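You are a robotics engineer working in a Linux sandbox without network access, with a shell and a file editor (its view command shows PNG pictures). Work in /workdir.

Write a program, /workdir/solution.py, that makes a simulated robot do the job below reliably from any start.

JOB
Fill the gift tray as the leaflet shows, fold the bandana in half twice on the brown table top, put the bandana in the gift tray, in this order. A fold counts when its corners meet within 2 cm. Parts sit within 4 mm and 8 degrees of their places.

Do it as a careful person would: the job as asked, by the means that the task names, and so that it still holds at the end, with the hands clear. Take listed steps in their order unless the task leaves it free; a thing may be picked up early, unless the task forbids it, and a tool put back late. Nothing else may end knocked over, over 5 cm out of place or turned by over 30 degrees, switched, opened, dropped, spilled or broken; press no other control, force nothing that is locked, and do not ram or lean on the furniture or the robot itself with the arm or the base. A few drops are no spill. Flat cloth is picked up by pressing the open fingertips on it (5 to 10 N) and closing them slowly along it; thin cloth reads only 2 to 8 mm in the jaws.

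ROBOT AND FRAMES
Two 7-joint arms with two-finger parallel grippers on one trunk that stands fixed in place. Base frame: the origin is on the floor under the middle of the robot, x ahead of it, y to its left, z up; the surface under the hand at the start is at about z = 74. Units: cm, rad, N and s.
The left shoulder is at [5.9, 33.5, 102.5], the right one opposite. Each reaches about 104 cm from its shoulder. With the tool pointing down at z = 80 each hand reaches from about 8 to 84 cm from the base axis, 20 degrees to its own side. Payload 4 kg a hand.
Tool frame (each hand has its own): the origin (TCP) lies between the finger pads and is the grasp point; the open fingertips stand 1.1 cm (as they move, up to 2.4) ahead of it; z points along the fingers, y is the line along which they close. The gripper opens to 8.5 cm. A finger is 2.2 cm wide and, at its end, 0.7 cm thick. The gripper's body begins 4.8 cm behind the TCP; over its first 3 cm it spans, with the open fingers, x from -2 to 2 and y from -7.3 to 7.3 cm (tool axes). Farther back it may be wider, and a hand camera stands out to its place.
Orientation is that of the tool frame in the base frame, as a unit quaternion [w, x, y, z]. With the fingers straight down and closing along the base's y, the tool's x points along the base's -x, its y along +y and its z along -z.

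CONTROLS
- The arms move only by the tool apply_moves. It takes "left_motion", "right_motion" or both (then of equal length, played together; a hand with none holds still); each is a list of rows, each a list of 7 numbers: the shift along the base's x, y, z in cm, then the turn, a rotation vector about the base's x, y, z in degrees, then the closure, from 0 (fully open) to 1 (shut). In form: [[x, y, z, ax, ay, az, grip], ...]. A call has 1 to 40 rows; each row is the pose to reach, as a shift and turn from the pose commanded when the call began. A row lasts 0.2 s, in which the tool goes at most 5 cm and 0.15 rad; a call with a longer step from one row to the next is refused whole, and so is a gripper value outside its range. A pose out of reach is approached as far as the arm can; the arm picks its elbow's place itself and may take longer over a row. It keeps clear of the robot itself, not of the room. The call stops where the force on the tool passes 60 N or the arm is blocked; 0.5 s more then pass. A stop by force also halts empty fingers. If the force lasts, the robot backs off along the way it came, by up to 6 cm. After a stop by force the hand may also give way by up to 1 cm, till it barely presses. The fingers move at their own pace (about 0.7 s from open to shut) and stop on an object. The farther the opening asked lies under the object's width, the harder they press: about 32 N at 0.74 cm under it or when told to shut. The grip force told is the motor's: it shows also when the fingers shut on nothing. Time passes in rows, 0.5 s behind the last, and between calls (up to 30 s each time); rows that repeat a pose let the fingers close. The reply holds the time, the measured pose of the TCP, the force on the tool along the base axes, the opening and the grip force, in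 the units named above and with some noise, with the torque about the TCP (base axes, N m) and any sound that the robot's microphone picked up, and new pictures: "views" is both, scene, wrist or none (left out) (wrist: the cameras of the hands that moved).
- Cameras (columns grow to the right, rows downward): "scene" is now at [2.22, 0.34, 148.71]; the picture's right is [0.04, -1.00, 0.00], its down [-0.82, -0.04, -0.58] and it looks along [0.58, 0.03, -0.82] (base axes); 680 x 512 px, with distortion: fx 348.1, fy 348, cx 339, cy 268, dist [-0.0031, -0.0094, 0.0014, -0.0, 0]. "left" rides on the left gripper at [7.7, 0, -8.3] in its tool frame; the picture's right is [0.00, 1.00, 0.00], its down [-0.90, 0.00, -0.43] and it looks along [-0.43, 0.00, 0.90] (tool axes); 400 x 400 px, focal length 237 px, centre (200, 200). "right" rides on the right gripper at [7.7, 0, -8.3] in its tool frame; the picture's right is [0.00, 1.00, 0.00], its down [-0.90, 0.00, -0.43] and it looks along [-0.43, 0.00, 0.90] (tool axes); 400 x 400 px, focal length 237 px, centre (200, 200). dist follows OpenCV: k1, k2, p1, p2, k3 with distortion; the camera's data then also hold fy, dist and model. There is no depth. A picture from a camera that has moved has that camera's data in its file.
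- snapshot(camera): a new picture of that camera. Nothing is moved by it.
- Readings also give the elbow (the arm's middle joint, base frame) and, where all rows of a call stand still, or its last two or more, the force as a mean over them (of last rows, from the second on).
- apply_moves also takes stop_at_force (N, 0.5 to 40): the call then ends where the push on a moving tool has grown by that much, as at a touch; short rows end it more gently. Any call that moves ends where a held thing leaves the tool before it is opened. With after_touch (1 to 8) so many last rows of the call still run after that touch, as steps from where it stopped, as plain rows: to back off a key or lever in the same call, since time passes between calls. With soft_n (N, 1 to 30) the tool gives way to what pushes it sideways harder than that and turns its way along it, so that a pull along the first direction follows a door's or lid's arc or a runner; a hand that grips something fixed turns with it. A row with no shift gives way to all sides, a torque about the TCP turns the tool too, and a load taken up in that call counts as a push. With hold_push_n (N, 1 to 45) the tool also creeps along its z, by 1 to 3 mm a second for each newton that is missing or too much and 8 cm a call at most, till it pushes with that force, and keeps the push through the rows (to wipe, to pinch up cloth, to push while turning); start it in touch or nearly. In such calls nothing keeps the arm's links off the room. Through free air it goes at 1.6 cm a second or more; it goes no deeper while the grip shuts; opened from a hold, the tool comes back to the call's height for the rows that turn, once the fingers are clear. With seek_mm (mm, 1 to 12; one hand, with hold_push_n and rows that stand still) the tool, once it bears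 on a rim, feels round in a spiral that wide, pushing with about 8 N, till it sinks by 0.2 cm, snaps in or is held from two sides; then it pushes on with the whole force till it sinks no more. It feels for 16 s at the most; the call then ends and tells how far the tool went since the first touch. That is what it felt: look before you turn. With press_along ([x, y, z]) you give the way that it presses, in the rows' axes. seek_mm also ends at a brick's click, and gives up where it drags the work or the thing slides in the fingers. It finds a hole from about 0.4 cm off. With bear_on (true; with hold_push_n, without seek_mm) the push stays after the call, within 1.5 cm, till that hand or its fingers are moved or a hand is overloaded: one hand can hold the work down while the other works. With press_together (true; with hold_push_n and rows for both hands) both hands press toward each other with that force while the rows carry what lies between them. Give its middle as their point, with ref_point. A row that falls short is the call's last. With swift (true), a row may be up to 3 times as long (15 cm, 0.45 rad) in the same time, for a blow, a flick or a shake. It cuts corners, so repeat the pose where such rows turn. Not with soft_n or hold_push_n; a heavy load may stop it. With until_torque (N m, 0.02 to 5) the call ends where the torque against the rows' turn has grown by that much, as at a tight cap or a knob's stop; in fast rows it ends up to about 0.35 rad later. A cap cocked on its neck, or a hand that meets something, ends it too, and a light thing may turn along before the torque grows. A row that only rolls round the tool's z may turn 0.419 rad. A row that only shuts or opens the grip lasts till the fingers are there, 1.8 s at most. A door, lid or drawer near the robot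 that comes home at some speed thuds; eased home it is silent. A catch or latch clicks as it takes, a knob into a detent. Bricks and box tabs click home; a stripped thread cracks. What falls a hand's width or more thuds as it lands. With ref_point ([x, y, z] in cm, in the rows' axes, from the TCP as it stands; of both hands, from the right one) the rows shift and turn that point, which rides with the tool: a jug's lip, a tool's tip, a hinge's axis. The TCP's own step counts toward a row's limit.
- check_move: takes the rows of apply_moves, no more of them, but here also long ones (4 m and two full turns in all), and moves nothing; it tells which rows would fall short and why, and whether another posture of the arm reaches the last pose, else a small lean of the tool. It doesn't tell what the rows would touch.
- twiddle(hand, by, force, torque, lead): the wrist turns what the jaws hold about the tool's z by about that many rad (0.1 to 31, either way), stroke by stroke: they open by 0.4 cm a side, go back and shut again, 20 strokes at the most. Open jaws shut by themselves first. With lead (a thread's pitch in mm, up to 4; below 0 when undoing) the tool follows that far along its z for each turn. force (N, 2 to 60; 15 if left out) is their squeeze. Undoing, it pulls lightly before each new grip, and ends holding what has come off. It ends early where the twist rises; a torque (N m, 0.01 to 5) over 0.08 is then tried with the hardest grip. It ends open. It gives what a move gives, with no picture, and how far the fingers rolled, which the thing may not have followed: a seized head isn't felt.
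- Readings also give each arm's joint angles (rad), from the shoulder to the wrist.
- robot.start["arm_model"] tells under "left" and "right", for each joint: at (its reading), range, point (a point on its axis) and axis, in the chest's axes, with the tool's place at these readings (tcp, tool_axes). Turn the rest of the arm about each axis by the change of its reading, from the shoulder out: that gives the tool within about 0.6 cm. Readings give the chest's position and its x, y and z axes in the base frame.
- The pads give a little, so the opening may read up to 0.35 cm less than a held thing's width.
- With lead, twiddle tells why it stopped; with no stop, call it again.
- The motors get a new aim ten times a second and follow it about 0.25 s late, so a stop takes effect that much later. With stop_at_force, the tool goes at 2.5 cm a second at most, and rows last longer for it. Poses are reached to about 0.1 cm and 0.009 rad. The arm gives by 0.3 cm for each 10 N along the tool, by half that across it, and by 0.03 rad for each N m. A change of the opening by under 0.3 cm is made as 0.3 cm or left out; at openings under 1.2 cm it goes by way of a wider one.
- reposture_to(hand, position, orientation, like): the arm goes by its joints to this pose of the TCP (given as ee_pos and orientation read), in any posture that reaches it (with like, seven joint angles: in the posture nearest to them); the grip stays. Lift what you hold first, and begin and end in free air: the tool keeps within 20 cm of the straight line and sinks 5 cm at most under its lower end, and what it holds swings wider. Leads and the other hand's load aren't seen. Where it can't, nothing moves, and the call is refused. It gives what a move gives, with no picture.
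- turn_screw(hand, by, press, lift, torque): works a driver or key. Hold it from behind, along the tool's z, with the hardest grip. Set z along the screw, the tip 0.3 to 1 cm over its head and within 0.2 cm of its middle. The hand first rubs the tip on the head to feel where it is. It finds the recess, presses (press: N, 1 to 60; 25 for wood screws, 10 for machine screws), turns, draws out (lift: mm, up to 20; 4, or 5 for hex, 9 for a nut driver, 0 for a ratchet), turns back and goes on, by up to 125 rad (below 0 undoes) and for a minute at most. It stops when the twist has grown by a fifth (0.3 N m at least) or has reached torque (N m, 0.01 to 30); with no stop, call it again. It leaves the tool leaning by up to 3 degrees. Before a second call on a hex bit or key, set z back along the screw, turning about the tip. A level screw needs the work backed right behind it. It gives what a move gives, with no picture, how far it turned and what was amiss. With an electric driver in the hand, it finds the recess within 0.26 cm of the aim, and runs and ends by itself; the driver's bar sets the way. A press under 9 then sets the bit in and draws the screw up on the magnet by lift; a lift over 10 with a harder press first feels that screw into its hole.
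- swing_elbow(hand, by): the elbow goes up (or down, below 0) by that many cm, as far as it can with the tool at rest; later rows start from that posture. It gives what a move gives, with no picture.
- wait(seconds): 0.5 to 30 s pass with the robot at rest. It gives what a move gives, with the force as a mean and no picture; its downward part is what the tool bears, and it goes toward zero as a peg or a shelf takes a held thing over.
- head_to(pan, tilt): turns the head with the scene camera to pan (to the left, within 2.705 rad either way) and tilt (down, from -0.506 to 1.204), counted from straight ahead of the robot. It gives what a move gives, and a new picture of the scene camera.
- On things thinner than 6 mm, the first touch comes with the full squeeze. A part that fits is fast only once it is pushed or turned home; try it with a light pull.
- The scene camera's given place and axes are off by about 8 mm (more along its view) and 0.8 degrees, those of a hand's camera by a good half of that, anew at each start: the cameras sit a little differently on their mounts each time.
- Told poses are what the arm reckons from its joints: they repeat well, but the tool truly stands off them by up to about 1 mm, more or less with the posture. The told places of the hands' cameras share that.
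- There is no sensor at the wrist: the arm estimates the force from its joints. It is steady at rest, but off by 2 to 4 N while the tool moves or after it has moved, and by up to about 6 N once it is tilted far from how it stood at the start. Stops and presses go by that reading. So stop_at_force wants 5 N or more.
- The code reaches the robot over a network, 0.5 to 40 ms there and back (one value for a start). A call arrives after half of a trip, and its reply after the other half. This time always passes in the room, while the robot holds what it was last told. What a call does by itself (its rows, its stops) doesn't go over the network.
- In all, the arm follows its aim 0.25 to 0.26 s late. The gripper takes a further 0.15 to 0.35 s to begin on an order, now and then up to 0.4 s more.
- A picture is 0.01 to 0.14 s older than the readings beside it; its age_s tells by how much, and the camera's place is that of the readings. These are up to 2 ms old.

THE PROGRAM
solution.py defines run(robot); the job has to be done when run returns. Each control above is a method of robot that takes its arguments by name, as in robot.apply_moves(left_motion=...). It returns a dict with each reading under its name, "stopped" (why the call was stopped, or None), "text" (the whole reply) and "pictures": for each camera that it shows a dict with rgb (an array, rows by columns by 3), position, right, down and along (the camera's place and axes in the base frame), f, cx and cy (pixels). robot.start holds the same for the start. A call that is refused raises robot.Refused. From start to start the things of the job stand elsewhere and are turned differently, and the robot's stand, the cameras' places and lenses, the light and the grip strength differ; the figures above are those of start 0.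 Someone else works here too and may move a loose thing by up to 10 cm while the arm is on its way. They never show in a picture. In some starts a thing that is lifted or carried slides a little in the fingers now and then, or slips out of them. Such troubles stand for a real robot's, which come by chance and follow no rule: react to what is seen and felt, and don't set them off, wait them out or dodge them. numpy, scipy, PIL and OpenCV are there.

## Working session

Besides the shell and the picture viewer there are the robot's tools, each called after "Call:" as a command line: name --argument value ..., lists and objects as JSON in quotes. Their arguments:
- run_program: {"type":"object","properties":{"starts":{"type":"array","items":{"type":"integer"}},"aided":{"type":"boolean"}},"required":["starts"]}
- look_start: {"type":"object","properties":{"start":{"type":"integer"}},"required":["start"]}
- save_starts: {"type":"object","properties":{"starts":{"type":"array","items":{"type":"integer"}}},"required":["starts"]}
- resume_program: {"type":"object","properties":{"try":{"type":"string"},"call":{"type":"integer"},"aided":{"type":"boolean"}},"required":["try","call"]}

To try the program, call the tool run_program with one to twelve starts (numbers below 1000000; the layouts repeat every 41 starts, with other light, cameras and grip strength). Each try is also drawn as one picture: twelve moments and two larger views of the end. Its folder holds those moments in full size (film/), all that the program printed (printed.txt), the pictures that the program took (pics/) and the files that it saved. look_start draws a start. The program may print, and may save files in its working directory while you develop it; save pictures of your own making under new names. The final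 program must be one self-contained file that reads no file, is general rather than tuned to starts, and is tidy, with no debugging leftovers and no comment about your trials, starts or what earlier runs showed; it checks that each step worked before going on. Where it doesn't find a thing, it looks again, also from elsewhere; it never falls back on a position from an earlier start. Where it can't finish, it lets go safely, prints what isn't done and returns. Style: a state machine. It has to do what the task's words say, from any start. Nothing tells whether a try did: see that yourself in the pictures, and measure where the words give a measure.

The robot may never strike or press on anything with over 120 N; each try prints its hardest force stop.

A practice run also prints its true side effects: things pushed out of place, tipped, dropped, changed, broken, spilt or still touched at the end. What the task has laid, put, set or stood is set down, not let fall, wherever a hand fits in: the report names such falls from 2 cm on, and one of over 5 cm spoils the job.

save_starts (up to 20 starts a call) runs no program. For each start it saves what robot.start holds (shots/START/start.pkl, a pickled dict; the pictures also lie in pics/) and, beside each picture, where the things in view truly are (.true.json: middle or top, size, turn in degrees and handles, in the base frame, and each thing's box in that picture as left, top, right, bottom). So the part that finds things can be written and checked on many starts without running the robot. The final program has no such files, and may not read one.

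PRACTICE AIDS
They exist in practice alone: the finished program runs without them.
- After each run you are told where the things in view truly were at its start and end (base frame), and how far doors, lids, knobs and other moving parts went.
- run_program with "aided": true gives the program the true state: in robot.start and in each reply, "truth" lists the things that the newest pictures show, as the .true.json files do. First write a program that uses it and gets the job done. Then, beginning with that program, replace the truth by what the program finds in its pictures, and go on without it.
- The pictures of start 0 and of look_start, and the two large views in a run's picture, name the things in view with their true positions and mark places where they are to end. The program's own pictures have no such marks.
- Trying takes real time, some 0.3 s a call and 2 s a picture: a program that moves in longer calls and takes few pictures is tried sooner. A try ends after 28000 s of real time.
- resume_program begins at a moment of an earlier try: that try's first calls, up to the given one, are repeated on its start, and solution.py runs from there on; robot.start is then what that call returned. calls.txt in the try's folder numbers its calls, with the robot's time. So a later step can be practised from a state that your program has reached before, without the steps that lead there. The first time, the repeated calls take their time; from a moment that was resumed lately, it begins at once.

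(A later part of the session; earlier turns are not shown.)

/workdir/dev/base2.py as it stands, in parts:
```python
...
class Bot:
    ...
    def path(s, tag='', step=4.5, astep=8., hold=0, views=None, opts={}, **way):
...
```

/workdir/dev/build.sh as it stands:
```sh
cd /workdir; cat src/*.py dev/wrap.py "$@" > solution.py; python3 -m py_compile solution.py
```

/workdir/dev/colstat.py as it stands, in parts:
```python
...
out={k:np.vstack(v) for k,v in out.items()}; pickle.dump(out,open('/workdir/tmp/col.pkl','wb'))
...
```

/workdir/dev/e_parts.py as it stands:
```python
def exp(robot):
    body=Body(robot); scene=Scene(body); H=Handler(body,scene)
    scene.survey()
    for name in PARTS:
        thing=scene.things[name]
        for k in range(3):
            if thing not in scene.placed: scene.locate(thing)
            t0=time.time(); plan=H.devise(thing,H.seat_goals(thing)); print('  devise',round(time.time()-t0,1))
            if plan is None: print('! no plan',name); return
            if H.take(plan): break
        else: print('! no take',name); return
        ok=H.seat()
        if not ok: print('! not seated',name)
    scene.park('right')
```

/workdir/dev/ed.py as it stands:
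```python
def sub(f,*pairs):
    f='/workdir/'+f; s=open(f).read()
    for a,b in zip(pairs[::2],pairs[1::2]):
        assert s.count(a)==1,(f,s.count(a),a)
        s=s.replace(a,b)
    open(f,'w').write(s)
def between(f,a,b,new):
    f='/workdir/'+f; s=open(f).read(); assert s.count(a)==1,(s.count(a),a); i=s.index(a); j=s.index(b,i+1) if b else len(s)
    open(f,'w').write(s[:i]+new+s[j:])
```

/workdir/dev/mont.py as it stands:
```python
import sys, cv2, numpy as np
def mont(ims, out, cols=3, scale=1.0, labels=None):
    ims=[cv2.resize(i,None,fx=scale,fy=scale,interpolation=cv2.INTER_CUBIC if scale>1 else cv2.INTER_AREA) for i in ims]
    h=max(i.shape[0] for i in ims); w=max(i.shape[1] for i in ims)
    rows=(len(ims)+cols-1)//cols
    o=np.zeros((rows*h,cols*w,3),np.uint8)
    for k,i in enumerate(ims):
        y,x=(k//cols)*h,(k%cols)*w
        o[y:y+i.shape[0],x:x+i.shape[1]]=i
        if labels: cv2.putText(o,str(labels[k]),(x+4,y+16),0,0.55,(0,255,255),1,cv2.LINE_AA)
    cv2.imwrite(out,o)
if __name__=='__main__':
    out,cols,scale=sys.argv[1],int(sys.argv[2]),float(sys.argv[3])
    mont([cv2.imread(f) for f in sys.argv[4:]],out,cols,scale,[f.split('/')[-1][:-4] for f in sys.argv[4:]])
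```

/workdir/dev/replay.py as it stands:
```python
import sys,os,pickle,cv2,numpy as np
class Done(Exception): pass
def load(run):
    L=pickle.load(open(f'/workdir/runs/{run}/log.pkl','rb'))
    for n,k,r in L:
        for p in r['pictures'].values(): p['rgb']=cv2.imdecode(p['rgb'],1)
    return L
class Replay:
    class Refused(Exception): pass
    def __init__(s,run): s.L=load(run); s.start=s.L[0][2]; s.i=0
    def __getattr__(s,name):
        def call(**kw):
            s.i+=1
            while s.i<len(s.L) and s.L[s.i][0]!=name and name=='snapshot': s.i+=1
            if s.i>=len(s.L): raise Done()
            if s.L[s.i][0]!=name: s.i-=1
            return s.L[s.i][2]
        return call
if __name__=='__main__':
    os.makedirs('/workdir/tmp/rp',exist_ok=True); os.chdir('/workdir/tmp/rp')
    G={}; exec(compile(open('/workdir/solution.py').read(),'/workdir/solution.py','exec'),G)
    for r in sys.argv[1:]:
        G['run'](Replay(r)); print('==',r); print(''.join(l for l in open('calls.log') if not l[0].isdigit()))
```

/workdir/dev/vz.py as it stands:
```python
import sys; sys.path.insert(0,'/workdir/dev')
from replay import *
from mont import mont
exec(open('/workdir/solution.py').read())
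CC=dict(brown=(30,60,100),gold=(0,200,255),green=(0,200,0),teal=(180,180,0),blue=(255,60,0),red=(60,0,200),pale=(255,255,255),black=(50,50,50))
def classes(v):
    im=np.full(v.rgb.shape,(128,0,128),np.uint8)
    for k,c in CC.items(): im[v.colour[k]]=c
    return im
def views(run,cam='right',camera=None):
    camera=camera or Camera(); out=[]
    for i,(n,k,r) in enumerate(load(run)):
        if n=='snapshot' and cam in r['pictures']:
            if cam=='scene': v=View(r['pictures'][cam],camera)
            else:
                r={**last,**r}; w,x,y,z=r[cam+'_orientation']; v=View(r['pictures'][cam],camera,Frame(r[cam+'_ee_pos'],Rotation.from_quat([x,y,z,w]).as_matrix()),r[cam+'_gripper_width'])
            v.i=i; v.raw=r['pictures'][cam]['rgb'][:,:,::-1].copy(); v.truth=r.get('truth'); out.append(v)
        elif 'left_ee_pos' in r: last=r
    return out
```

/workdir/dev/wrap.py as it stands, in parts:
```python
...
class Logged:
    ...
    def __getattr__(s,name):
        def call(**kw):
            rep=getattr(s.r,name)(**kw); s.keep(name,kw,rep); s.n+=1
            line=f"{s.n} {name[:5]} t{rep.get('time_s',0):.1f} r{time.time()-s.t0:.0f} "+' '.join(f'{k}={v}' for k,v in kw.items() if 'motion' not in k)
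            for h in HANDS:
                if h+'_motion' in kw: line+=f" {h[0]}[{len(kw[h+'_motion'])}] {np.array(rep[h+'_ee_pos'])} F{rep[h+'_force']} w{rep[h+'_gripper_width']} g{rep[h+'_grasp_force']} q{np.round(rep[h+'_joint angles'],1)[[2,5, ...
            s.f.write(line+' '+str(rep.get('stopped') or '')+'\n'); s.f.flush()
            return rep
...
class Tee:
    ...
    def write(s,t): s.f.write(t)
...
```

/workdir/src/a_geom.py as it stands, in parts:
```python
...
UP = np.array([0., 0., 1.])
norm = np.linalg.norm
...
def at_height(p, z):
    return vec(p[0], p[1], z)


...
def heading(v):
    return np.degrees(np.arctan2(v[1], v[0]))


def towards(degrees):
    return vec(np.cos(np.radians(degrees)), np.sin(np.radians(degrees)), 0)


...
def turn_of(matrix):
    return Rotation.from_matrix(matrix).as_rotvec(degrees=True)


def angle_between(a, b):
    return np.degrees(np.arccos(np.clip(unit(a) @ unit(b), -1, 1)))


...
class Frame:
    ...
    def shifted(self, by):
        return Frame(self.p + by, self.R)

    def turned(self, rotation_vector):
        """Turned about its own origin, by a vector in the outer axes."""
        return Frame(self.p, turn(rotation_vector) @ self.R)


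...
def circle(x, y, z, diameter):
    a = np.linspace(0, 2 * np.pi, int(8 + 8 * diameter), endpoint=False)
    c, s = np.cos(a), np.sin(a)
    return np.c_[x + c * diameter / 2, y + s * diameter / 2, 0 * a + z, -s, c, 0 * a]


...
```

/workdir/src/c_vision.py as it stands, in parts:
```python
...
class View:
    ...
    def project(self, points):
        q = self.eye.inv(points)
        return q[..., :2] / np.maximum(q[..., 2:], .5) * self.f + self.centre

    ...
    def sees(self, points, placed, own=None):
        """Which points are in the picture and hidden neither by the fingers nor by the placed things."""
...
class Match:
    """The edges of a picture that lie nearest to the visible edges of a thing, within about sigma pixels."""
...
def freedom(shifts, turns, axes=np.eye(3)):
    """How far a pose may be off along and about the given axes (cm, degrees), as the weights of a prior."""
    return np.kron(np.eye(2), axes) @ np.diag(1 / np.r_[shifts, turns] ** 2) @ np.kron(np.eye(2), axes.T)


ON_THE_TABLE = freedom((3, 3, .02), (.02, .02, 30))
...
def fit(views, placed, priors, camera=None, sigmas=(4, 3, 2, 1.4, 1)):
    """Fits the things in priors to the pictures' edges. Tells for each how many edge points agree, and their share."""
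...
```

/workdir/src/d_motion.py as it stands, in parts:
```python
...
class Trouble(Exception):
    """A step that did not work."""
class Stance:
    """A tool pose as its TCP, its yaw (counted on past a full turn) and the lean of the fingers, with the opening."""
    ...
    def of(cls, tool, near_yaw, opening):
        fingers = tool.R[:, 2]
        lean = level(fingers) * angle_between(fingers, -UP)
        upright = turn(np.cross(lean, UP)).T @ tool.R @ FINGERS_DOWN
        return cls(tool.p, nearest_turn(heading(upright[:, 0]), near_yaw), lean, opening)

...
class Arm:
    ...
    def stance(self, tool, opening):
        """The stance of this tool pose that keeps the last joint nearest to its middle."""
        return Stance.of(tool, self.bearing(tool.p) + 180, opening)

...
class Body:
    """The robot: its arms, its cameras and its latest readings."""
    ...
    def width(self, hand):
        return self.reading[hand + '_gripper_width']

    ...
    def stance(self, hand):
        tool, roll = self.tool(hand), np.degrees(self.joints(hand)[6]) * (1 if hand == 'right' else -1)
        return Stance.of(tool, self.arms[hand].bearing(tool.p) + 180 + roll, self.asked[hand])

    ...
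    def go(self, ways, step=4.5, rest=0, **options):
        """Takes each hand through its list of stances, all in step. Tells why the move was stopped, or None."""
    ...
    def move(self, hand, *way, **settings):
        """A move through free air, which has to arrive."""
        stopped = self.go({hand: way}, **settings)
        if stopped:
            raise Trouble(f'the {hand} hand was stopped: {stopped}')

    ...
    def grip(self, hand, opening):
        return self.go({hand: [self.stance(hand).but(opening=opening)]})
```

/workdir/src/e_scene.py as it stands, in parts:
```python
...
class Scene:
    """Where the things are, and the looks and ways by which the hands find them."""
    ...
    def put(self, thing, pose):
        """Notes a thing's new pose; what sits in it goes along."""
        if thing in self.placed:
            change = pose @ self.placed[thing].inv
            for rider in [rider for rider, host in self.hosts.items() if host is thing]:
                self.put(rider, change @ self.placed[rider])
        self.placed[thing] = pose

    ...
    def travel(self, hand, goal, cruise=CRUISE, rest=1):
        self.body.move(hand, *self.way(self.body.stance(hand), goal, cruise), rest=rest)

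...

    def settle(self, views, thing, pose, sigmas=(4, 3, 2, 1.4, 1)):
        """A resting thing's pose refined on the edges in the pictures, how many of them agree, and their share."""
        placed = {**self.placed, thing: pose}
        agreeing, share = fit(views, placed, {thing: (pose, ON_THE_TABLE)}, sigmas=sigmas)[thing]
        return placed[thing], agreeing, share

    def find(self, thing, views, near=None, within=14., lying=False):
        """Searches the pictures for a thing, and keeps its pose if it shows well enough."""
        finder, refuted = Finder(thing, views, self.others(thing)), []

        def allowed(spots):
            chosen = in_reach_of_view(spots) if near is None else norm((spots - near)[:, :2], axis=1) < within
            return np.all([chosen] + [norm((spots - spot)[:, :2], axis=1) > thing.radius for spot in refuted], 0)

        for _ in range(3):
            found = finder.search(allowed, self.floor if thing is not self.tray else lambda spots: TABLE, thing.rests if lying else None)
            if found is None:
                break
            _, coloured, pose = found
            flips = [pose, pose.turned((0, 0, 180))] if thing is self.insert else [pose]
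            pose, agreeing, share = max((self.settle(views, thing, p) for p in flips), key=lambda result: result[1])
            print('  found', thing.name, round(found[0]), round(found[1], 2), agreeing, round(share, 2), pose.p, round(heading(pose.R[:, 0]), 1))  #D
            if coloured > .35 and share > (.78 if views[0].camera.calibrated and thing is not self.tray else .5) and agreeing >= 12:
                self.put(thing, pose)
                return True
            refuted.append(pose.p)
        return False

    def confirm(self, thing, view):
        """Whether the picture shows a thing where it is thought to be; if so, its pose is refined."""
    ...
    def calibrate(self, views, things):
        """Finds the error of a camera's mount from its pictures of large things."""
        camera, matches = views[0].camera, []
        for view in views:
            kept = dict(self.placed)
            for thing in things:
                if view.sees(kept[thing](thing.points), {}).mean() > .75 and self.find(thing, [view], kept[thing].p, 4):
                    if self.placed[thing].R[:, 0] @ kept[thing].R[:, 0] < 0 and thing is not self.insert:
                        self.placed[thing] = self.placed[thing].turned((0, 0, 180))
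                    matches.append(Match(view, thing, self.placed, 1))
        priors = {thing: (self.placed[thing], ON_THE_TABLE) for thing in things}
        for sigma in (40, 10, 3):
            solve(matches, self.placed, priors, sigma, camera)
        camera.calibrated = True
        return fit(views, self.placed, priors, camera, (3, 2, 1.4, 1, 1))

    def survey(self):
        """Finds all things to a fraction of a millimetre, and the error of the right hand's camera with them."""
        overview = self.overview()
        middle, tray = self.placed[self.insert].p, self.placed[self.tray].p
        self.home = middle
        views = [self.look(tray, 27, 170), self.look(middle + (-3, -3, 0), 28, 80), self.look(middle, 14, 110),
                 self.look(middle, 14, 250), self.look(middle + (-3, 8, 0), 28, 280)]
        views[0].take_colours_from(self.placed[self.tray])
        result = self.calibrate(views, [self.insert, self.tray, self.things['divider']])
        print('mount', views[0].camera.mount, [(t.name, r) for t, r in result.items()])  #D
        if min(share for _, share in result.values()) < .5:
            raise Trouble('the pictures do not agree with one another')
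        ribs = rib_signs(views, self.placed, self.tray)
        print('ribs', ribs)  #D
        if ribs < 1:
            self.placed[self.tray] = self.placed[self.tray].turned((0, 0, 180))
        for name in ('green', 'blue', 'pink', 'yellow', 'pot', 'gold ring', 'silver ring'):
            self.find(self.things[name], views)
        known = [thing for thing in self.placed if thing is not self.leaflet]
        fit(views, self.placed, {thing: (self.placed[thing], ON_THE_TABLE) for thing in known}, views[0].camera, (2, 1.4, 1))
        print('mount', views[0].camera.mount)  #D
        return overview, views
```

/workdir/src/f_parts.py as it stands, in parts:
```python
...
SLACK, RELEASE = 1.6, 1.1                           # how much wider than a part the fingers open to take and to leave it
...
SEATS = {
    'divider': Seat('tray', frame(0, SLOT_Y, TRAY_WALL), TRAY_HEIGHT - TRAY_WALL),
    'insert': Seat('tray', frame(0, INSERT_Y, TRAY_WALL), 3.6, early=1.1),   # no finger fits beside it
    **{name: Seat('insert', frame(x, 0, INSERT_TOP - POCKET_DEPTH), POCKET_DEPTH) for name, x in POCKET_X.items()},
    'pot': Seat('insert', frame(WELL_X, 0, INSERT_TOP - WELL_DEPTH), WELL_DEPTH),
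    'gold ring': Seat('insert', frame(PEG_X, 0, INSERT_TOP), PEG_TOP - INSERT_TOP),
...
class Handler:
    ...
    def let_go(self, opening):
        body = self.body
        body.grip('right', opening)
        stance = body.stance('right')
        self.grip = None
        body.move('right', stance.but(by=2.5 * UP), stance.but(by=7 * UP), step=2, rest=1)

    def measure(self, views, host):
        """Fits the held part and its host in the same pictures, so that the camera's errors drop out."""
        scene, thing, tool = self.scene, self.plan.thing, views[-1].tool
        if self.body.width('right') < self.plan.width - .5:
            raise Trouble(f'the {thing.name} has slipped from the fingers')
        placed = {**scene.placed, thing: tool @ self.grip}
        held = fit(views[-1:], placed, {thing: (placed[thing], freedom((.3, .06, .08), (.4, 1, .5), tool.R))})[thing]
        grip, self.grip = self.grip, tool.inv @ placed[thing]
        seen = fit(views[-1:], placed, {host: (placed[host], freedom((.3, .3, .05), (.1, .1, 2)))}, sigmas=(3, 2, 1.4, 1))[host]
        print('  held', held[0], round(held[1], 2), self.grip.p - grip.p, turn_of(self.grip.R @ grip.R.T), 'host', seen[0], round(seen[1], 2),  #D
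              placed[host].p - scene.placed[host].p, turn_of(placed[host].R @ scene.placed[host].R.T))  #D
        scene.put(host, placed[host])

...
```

View /workdir/tmp/m.png

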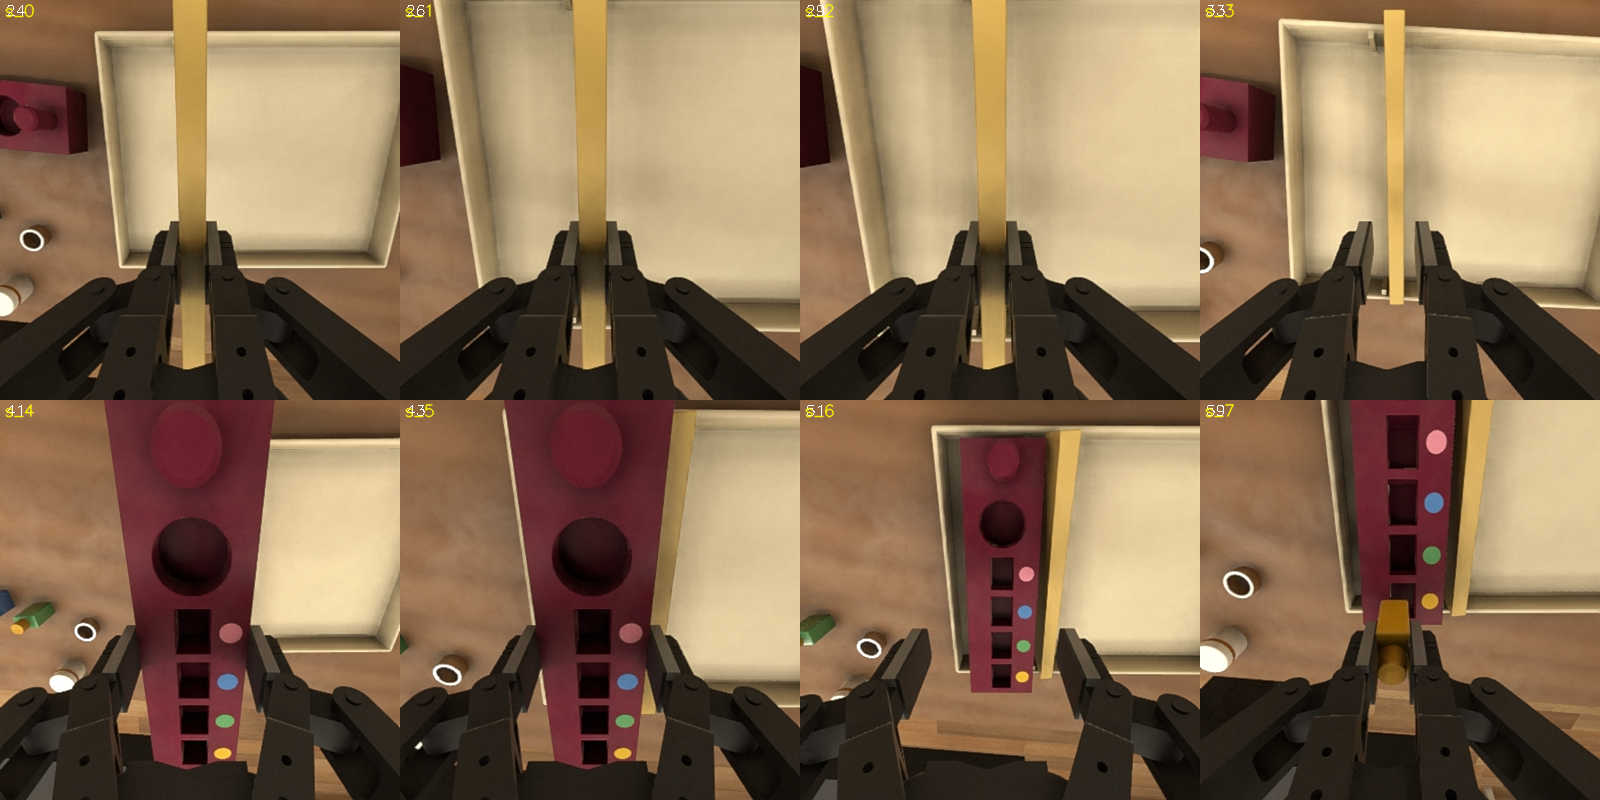

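```bash
cd /workdir && cat > dev/ov.py <<'EOF'
import sys; sys.path.insert(0,'/workdir/dev')
from vz import *
def overlay(v, placed, things=None, scale=2):
    im=cv2.resize(v.raw,None,fx=scale,fy=scale,interpolation=cv2.INTER_CUBIC)
    for t,p in placed.items():
        if things and t.name not in things: continue
        pts=p(t.edges[:,:3]); ok=v.sees(pts,placed,t)
        for q in v.project(pts[ok]): cv2.circle(im,tuple(int(round(x)) for x in (q+.5)*scale-.5),1,(0,0,255),-1)
    return im
def save(ims,cols,fn='/workdir/tmp/m.png'):
    while len(ims)%cols: ims.append(ims[0]*0)
    cv2.imwrite(fn,np.vstack([np.hstack(ims[i:i+cols]) for i in range(0,len(ims),cols)]))
def surveyed(run):
    R=Replay(run); body=Body(R); scene=Scene(body); import io,contextlib
    with contextlib.redirect_stdout(io.StringIO()): scene.survey()
    return R,body,scene
EOF
cat > tmp/t.py <<'EOF'
import sys; sys.path.insert(0,'/workdir/dev')
from ov import *
R,body,scene=surveyed('013_start1')
print(scene.placed[scene.tray].p, heading(scene.placed[scene.tray].R[:,0]))
V=views('013_start1',camera=body.cameras['right'])
print([v.i for v in V][:12]); print([t for t in V[0].truth if 'tray' in t['name']])
save([overlay(v,scene.placed,['tray']) for v in V if v.i in (V[0].i,V[1].i,24,26)],2)
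EOF
python3 tmp/t.py
```

```text
[ 57.31 -46.99  73.97] 7.515492241953902
[7, 9, 11, 13, 15, 18, 24, 26, 29, 33, 35, 41]
[{'name': 'gift tray', 'centre': [57.3, -46.0, 75.5], 'size': [21.8, 28.4, 3.0], 'yaw': 7.0, 'tilt': 0, 'foot_top_z': [74.0, 77.0]}, {'name': 'gift tray', 'top': [57.7, -49.8, 74.4], 'size': [20.8, 19.8], 'yaw': 7.0}]
```

View /workdir/tmp/m.png

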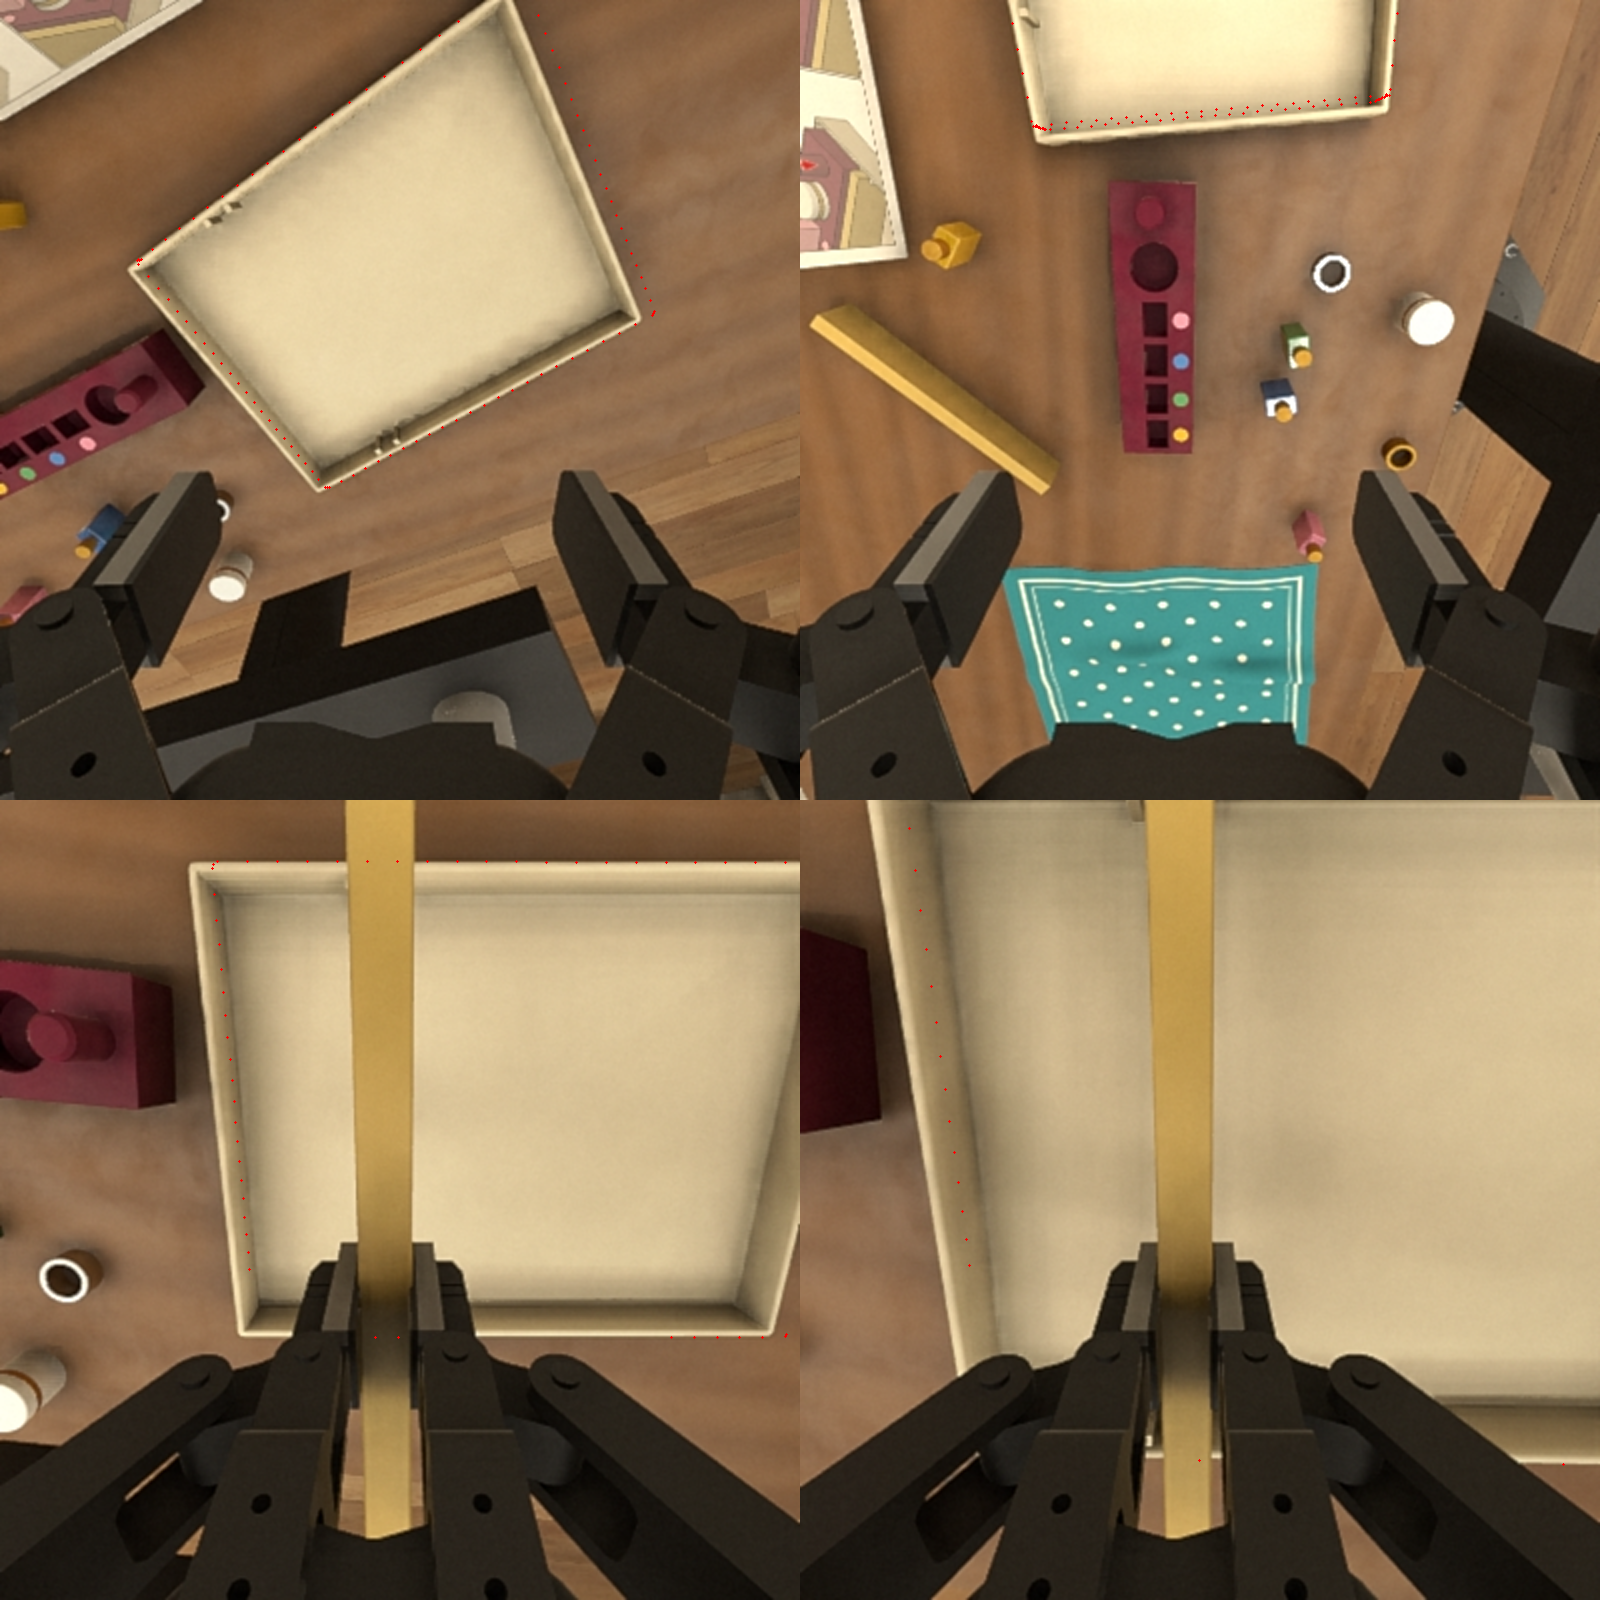

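```bash
cd /workdir && cat dev/ed.py && cat > tmp/e.py <<'EOF'
import sys; sys.path.insert(0,'/workdir/dev')
from ed import *
between('src/e_scene.py','    def settle(self','    def find(self','''    def settle(self, views, thing, pose):
        """A resting thing's pose refined on the edges in the pictures, how many of them agree, and their share."""
        def refined(start):
            placed = {**self.placed, thing: start}
            agreeing, share = fit(views, placed, {thing: (start, ON_THE_TABLE)})[thing]
            return placed[thing], agreeing, share

        best = refined(pose)
        for _ in range(2):
            if not .3 < best[2] < .9:
                break
            shifts = [best[0].R @ towards(angle) * thing.grain / 2 for angle in range(0, 360, 90)]
            other = max((refined(best[0].shifted(at_height(shift, 0))) for shift in shifts), key=lambda result: result[1])
            if other[1] < 1.1 * best[1]:
                break
            best = other
        return best

''')
sub('src/e_scene.py','''        camera.calibrated = True
        return''','''        camera.calibrated = True
        for thing in things:
            fit(views, self.placed, priors, camera, (3, 2))
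            self.placed[thing] = self.settle(views, thing, self.placed[thing])[0]
        return''',"result.values()) < .5","result.values()) < .72")
between('src/f_parts.py','    def measure(self','ZZZZ','') if 0 else None
s=open('src/f_parts.py').read(); s=s[:s.index('    def measure(self')]
s+='''    def measure(self, view, host):
        """Fits the held part and its host in the same picture, so that the camera's errors drop out."""
        scene, thing, tool = self.scene, self.plan.thing, view.tool
        if self.body.width('right') < self.plan.width - .5:
            raise Trouble(f'the {thing.name} has slipped from the fingers')
        placed = {**scene.placed, thing: tool @ self.grip}
        held = fit([view], placed, {thing: (placed[thing], freedom((.3, .06, .08), (.4, 1, .5), tool.R))})[thing]
        grip, self.grip = self.grip, tool.inv @ placed[thing]
        seen = fit([view], placed, {host: (placed[host], freedom((.3, .3, .05), (.1, .1, 2)))}, sigmas=(3, 2, 1.4, 1))[host]
        print('  held', held[0], round(held[1], 2), self.grip.p - grip.p, turn_of(self.grip.R @ grip.R.T), 'host', seen[0], round(seen[1], 2),  #D
              placed[host].p - scene.placed[host].p, turn_of(placed[host].R @ scene.placed[host].R.T))  #D
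        if seen[0] >= 20 and seen[1] > .65:
            scene.put(host, placed[host])

    def seat(self):
        """Carries the held part to its seat and sets it in."""
        body, scene, plan = self.body, self.scene, self.plan
        thing, seat = plan.thing, SEATS[plan.thing.name]
        host = scene.things[seat.host]
        local = scene.placed[host].inv @ plan.goal
        yaw = self.arm.stance(plan.goal @ plan.hold, 0).yaw
        entry = seat.depth - seat.early

        def above(height, aside=(0, 0, 0)):
            return Stance.of((scene.placed[host] @ local.shifted(aside) @ self.grip.inv).shifted(height * UP), yaw, 0)

        scene.travel('right', above(entry + (4 if seat.host == 'insert' else 9)))
        self.measure(body.view('right'), host)
        for k, aside in enumerate([(0, 0, 0), (0, 0, 0)] + [r * towards(a) for r in (.08, .15) for a in (45, 225, 135, 315)]):
            body.move('right', above(entry + 1), step=2, rest=1)
            self.measure(body.view('right'), host)
            body.move('right', above(entry + .4, aside), rest=1)
            stopped = body.go({'right': [above(entry - .5, aside)]}, step=.15, stop_at_force=6) or \\
                body.go({'right': [above(0 if seat.early else -.5, aside)]}, step=.25, stop_at_force=6)
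            short = body.tool('right').p[2] - above(0).p[2]
            print('  seat', thing.name, body.tool('right').p - above(0).p, bool(stopped), body.reading['right_force'], body.reading['right_moment'])  #D
            if short < .3:
                break
            print('! rim', thing.name, k, round(short, 2))  #D
        else:
            raise Trouble(f'the {thing.name} does not go in')
        scene.placed[thing] = expected = (scene.placed[host] @ local).shifted(-seat.early * UP)
        scene.hosts[thing] = host
        self.let_go(plan.width + RELEASE)
        view = body.view('right')
        scene.confirm(host, view)
        return scene.confirm(thing, view)
'''
open('src/f_parts.py','w').write(s)
sub('dev/wrap.py',"+str(rep.get('stopped') or '')+","+str(rep.get('stopped') or '')[:90]+")
EOF
python3 tmp/e.py && sh dev/build.sh dev/e_parts.py && python3 dev/replay.py 013_start1 2>&1 | head -24
```

```text
def sub(f,*pairs):
    f='/workdir/'+f; s=open(f).read()
    for a,b in zip(pairs[::2],pairs[1::2]):
        assert s.count(a)==1,(f,s.count(a),a)
        s=s.replace(a,b)
    open(f,'w').write(s)
def between(f,a,b,new):
    f='/workdir/'+f; s=open(f).read(); assert s.count(a)==1,(s.count(a),a); i=s.index(a); j=s.index(b,i+1) if b else len(s)
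    open(f,'w').write(s[:i]+new+s[j:])
') or _run)(LOG)
         ~~~~~~~~~~~~~~~~~~~~~~~~~~~~~~^^^^^
  File "/workdir/solution.py", line 1207, in exp
    ok=H.seat()
  File "/workdir/solution.py", line 1137, in seat
    body.move('right', above(entry + 1), step=2, rest=1)
    ~~~~~~~~~^^^^^^^^^^^^^^^^^^^^^^^^^^^^^^^^^^^^^^^^^^^
  File "/workdir/solution.py", line 702, in move
    raise Trouble(f'the {hand} hand was stopped: {stopped}')
Trouble: the right hand was stopped: stopped in row 7 (right hand): the force on the tool changed by as much as was asked; the commanded pose now lies on the row's line, as far along as the tool got

! rim divider 0 2.52
== 013_start1
  found insert 2121 0.97 377 0.98 [ 58.67 -18.85  74.  ] -88.2
  found divider 588 0.98 109 0.93 [ 75.88 -11.53  74.  ] 137.9
  found tray 8861 0.99 158 0.91 [ 57.46 -46.31  74.  ] 7.1
  leaflet 0.8656911 (array([ 77., -44.,  74.]), np.float64(-92.0))
  found insert 5249 0.94 215 0.7 [ 59.09 -22.05  74.  ] -87.9
  found tray 44315 0.99 56 0.62 [ 58.24 -45.38  74.  ] 7.3
  found insert 6848 0.97 370 0.95 [ 58.77 -19.24  73.99] -87.8
  found divider 3489 0.99 86 0.85 [ 75.37 -11.8   74.  ] 138.0
  found insert 19959 0.93 302 0.84 [ 58.91 -18.87  73.98] -87.9
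  found insert 21403 0.99 264 0.84 [ 58.13 -18.33  73.99] -87.9
  found tray 19506 0.92 27 0.5 [ 60.09 -41.59  74.  ] -82.7
```

```bash
cd /workdir && cat > tmp/e.py <<'EOF'
import sys; sys.path.insert(0,'/workdir/dev')
from ed import *
between('src/e_scene.py','        for view in views:\n            kept','        priors = {thing: (self.placed[thing], ON','''        rough = dict(self.placed)
        for view, thing in itertools.product(views, things):
            kept = self.placed[thing]
            if view.sees(kept(thing.points), {}).mean() > .75 and self.find(thing, [view], kept.p, 4):
                if self.placed[thing].R[:, 0] @ kept.R[:, 0] < 0 and thing is not self.insert:
                    self.placed[thing] = self.placed[thing].turned((0, 0, 180))
                if angle_between(self.placed[thing].R[:, 0], rough[thing].R[:, 0]) < 8:
                    matches.append(Match(view, thing, self.placed, 1))
                else:
                    self.placed[thing] = kept
''')
EOF
python3 tmp/e.py && sh dev/build.sh dev/e_parts.py && python3 dev/replay.py 013_start1 013_start0 012_start7 012_start14 012_start21 2>&1 | grep -E '^(==|mount \[.*insert|ribs)' | sed 's/np.int64//g;s/np.float64//g' | cut -c1-200
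```

```text
== 013_start1
mount [ 0.3   0.33 -0.15 -0.28  0.08  0.01] [('insert', ((1682), (0.9722543352601156))), ('tray', ((340), (0.8947368421052632))), ('divider', ((210), (0.9417040358744395)))]
ribs 19.370289
== 013_start0
mount [ 0.25 -0.5   0.48 -0.31  0.06 -0.14] [('insert', ((1688), (0.9493813273340832))), ('tray', ((280), (0.6698564593301436))), ('divider', ((306), (0.8895348837209303)))]
== 012_start7
mount [-0.2   0.39 -0.43 -0.09 -0.14  0.14] [('insert', ((1647), (0.9797739440809042))), ('tray', ((276), (0.8990228013029316))), ('divider', ((453), (0.9741935483870968)))]
ribs 10.620232
== 012_start14
mount [ 0.06 -0.14  0.77  0.24  0.17  0.05] [('insert', ((1496), (0.9297700435052828))), ('tray', ((213), (0.8949579831932774))), ('divider', ((377), (0.9716494845360825)))]
ribs 0.12856127
== 012_start21
mount [ 0.35 -0.37 -0.64 -0.31 -0.14 -0.1 ] [('insert', ((1631), (0.9673784104389087))), ('tray', ((295), (0.9247648902821317))), ('divider', ((275), (0.9683098591549296)))]
ribs 31.920322
```

```bash
cd /workdir && sed -i 's/result.values()) < .72/result.values()) < .55/' src/e_scene.py && sh dev/build.sh dev/e_parts.py && cat > tmp/t.py <<'EOF'
import sys; sys.path.insert(0,'/workdir/dev')
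from ov import *
R,body,scene=surveyed('013_start0')
print(scene.placed[scene.tray].p, heading(scene.placed[scene.tray].R[:,0]))
V=views('013_start0',camera=body.cameras['right'])[:5]
ims=[]
for v in V:
    m=Match(v,scene.tray,scene.placed,1); print(v.i,m.agreeing,m.count)
    if m.count:
        im=cv2.resize(v.raw,None,fx=1.5,fy=1.5); q=v.project(scene.placed[scene.tray](m.points))
        for a,b,w in zip(q,m.pixels,m.weights): cv2.circle(im,tuple(int(round(x)) for x in (a+.5)*1.5-.5),1,(0,255,0) if w>.2 and norm(a-b)<1.3 else (0,0,255),-1)
        ims.append(im)
save(ims[:3],3)
EOF
python3 tmp/t.py
```

```text
[ 55.25 -31.35  74.01] 78.34285973082085
8 85 87
10 64 70
12 13 42
14 52 64
16 135 158
```

View /workdir/tmp/m.png

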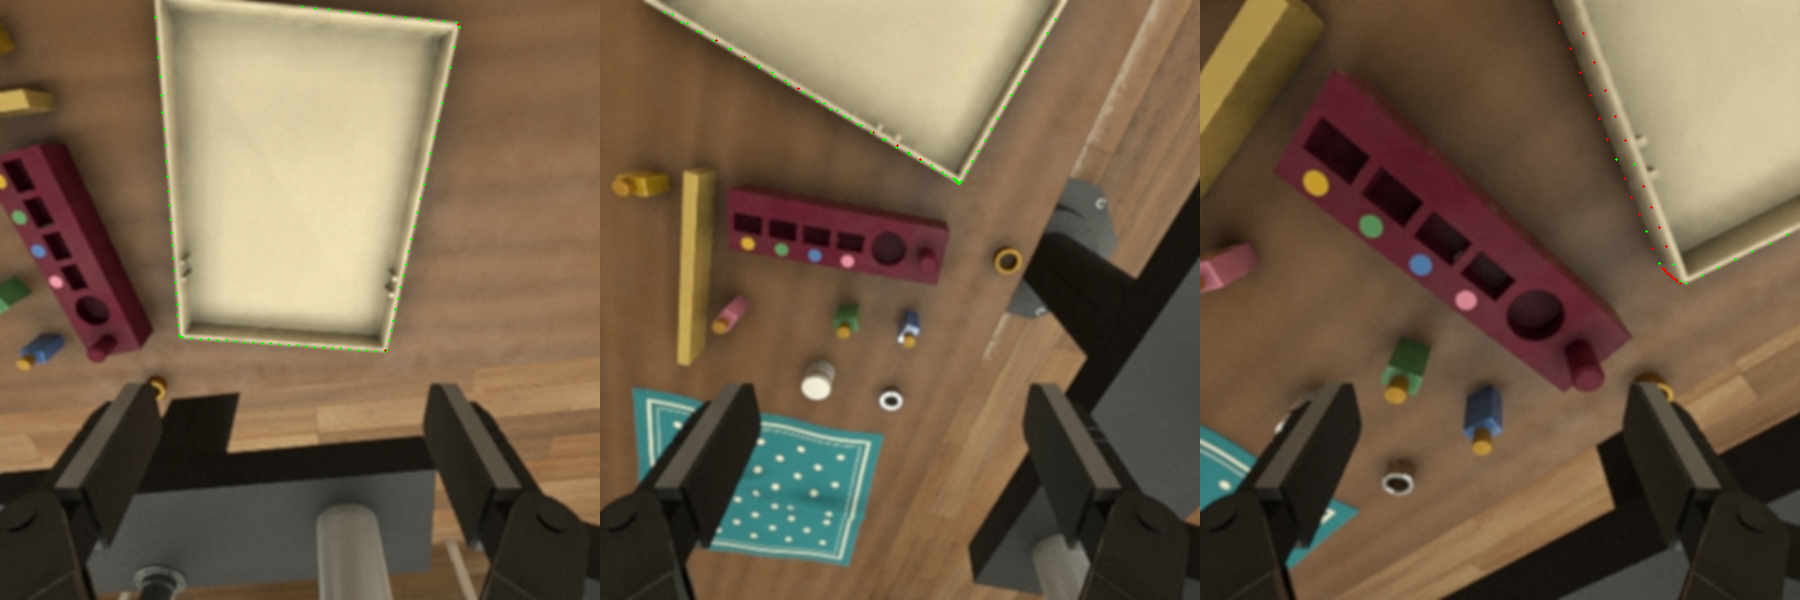

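```bash
cd /workdir && cat > tmp/t.py <<'EOF'
import sys; sys.path.insert(0,'/workdir/dev')
from ov import *
import io,contextlib,re
for run in sys.argv[1:]:
  for k in range(4):
    R=Replay(run); body=Body(R); scene=Scene(body); o=io.StringIO()
    with contextlib.redirect_stdout(o): ov,V=scene.survey()
    ms=[Match(v,scene.tray,scene.placed,1) for v in V]
    print(run,scene.placed[scene.tray].p, round(heading(scene.placed[scene.tray].R[:,0]),2),[(m.agreeing,m.count) for m in ms],re.findall(r"'tray', \(np.int64\((\d+)\), np.float64\((....)",o.getvalue()),body.cameras['right'].mount)
EOF
python3 tmp/t.py 013_start0 013_start1
```

```text
013_start0 [ 55.25 -31.35  74.01] 78.34 [(85, 87), (64, 70), (13, 42), (52, 64), (135, 158)] [('347', '0.82')] [ 0.25 -0.52  0.48 -0.33  0.07 -0.18]
013_start0 [ 55.25 -31.34  74.01] 78.35 [(86, 87), (63, 70), (13, 42), (50, 64), (134, 158)] [('345', '0.81')] [ 0.25 -0.52  0.48 -0.33  0.07 -0.18]
013_start0 [ 55.25 -31.35  74.01] 78.34 [(85, 87), (64, 70), (13, 42), (51, 64), (132, 158)] [('344', '0.81')] [ 0.25 -0.52  0.48 -0.32  0.07 -0.18]
013_start0 [ 55.25 -31.35  74.01] 78.34 [(85, 87), (64, 70), (14, 42), (51, 64), (134, 158)] [('347', '0.82')] [ 0.25 -0.52  0.48 -0.33  0.07 -0.17]
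013_start1 [ 57.18 -46.08  73.97] 7.55 [(97, 97), (61, 78), (31, 33), (64, 76), (85, 97)] [('339', '0.89')] [ 0.3   0.32 -0.13 -0.28  0.07 -0.01]
013_start1 [ 57.18 -46.08  73.97] 7.55 [(97, 97), (61, 78), (31, 33), (64, 76), (85, 97)] [('339', '0.89')] [ 0.3   0.32 -0.13 -0.28  0.07 -0.01]
013_start1 [ 57.18 -46.08  73.97] 7.55 [(97, 97), (60, 78), (31, 33), (64, 76), (85, 97)] [('340', '0.89')] [ 0.3   0.32 -0.13 -0.28  0.07 -0.01]
013_start1 [ 57.18 -46.08  73.97] 7.54 [(97, 97), (61, 78), (31, 33), (64, 76), (84, 97)] [('337', '0.88')] [ 0.3   0.32 -0.13 -0.28  0.07 -0.01]
```

```bash
cd /workdir && sed -i 's/for k in range(4)/for k in range(14)/' tmp/t.py && python3 tmp/t.py 013_start0 | cut -c1-150 | sort | uniq -c | awk '{print $3,$4,$5,$6,$7,$18,$19,$20}'
```

```text
[ 55.25 -31.34 74.01] 78.34 [('347', '0.82')] [
[ 55.25 -31.34 74.01] 78.34 [('346', '0.81')] [
[ 55.25 -31.34 74.01] 78.34 [('345', '0.81')] [
[ 55.25 -31.34 74.01] 78.34 [('344', '0.81')] [
[ 55.25 -31.34 74.01] 78.34 [('342', '0.81')] [
[ 55.25 -31.34 74.01] 78.35 [('345', '0.81')] [
[ 55.25 -31.35 74. ] 158)] [('350', '0.82')]
[ 55.25 -31.35 74.01] 78.34 [('344', '0.81')] [
[ 55.25 -31.35 74.01] 78.34 [('347', '0.82')] [
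[ 55.25 -31.35 74.01] 78.34 [('347', '0.82')] [
[ 55.25 -31.35 74.01] 78.34 [('345', '0.81')] [
[ 55.25 -31.35 74.01] 78.35 [('343', '0.81')] [
[ 55.49 -31.81 73.97] 78.38 [('325', '0.76')] [
[ 57.23 -31.76 74. ] 158)] [('282', '0.67')]
```

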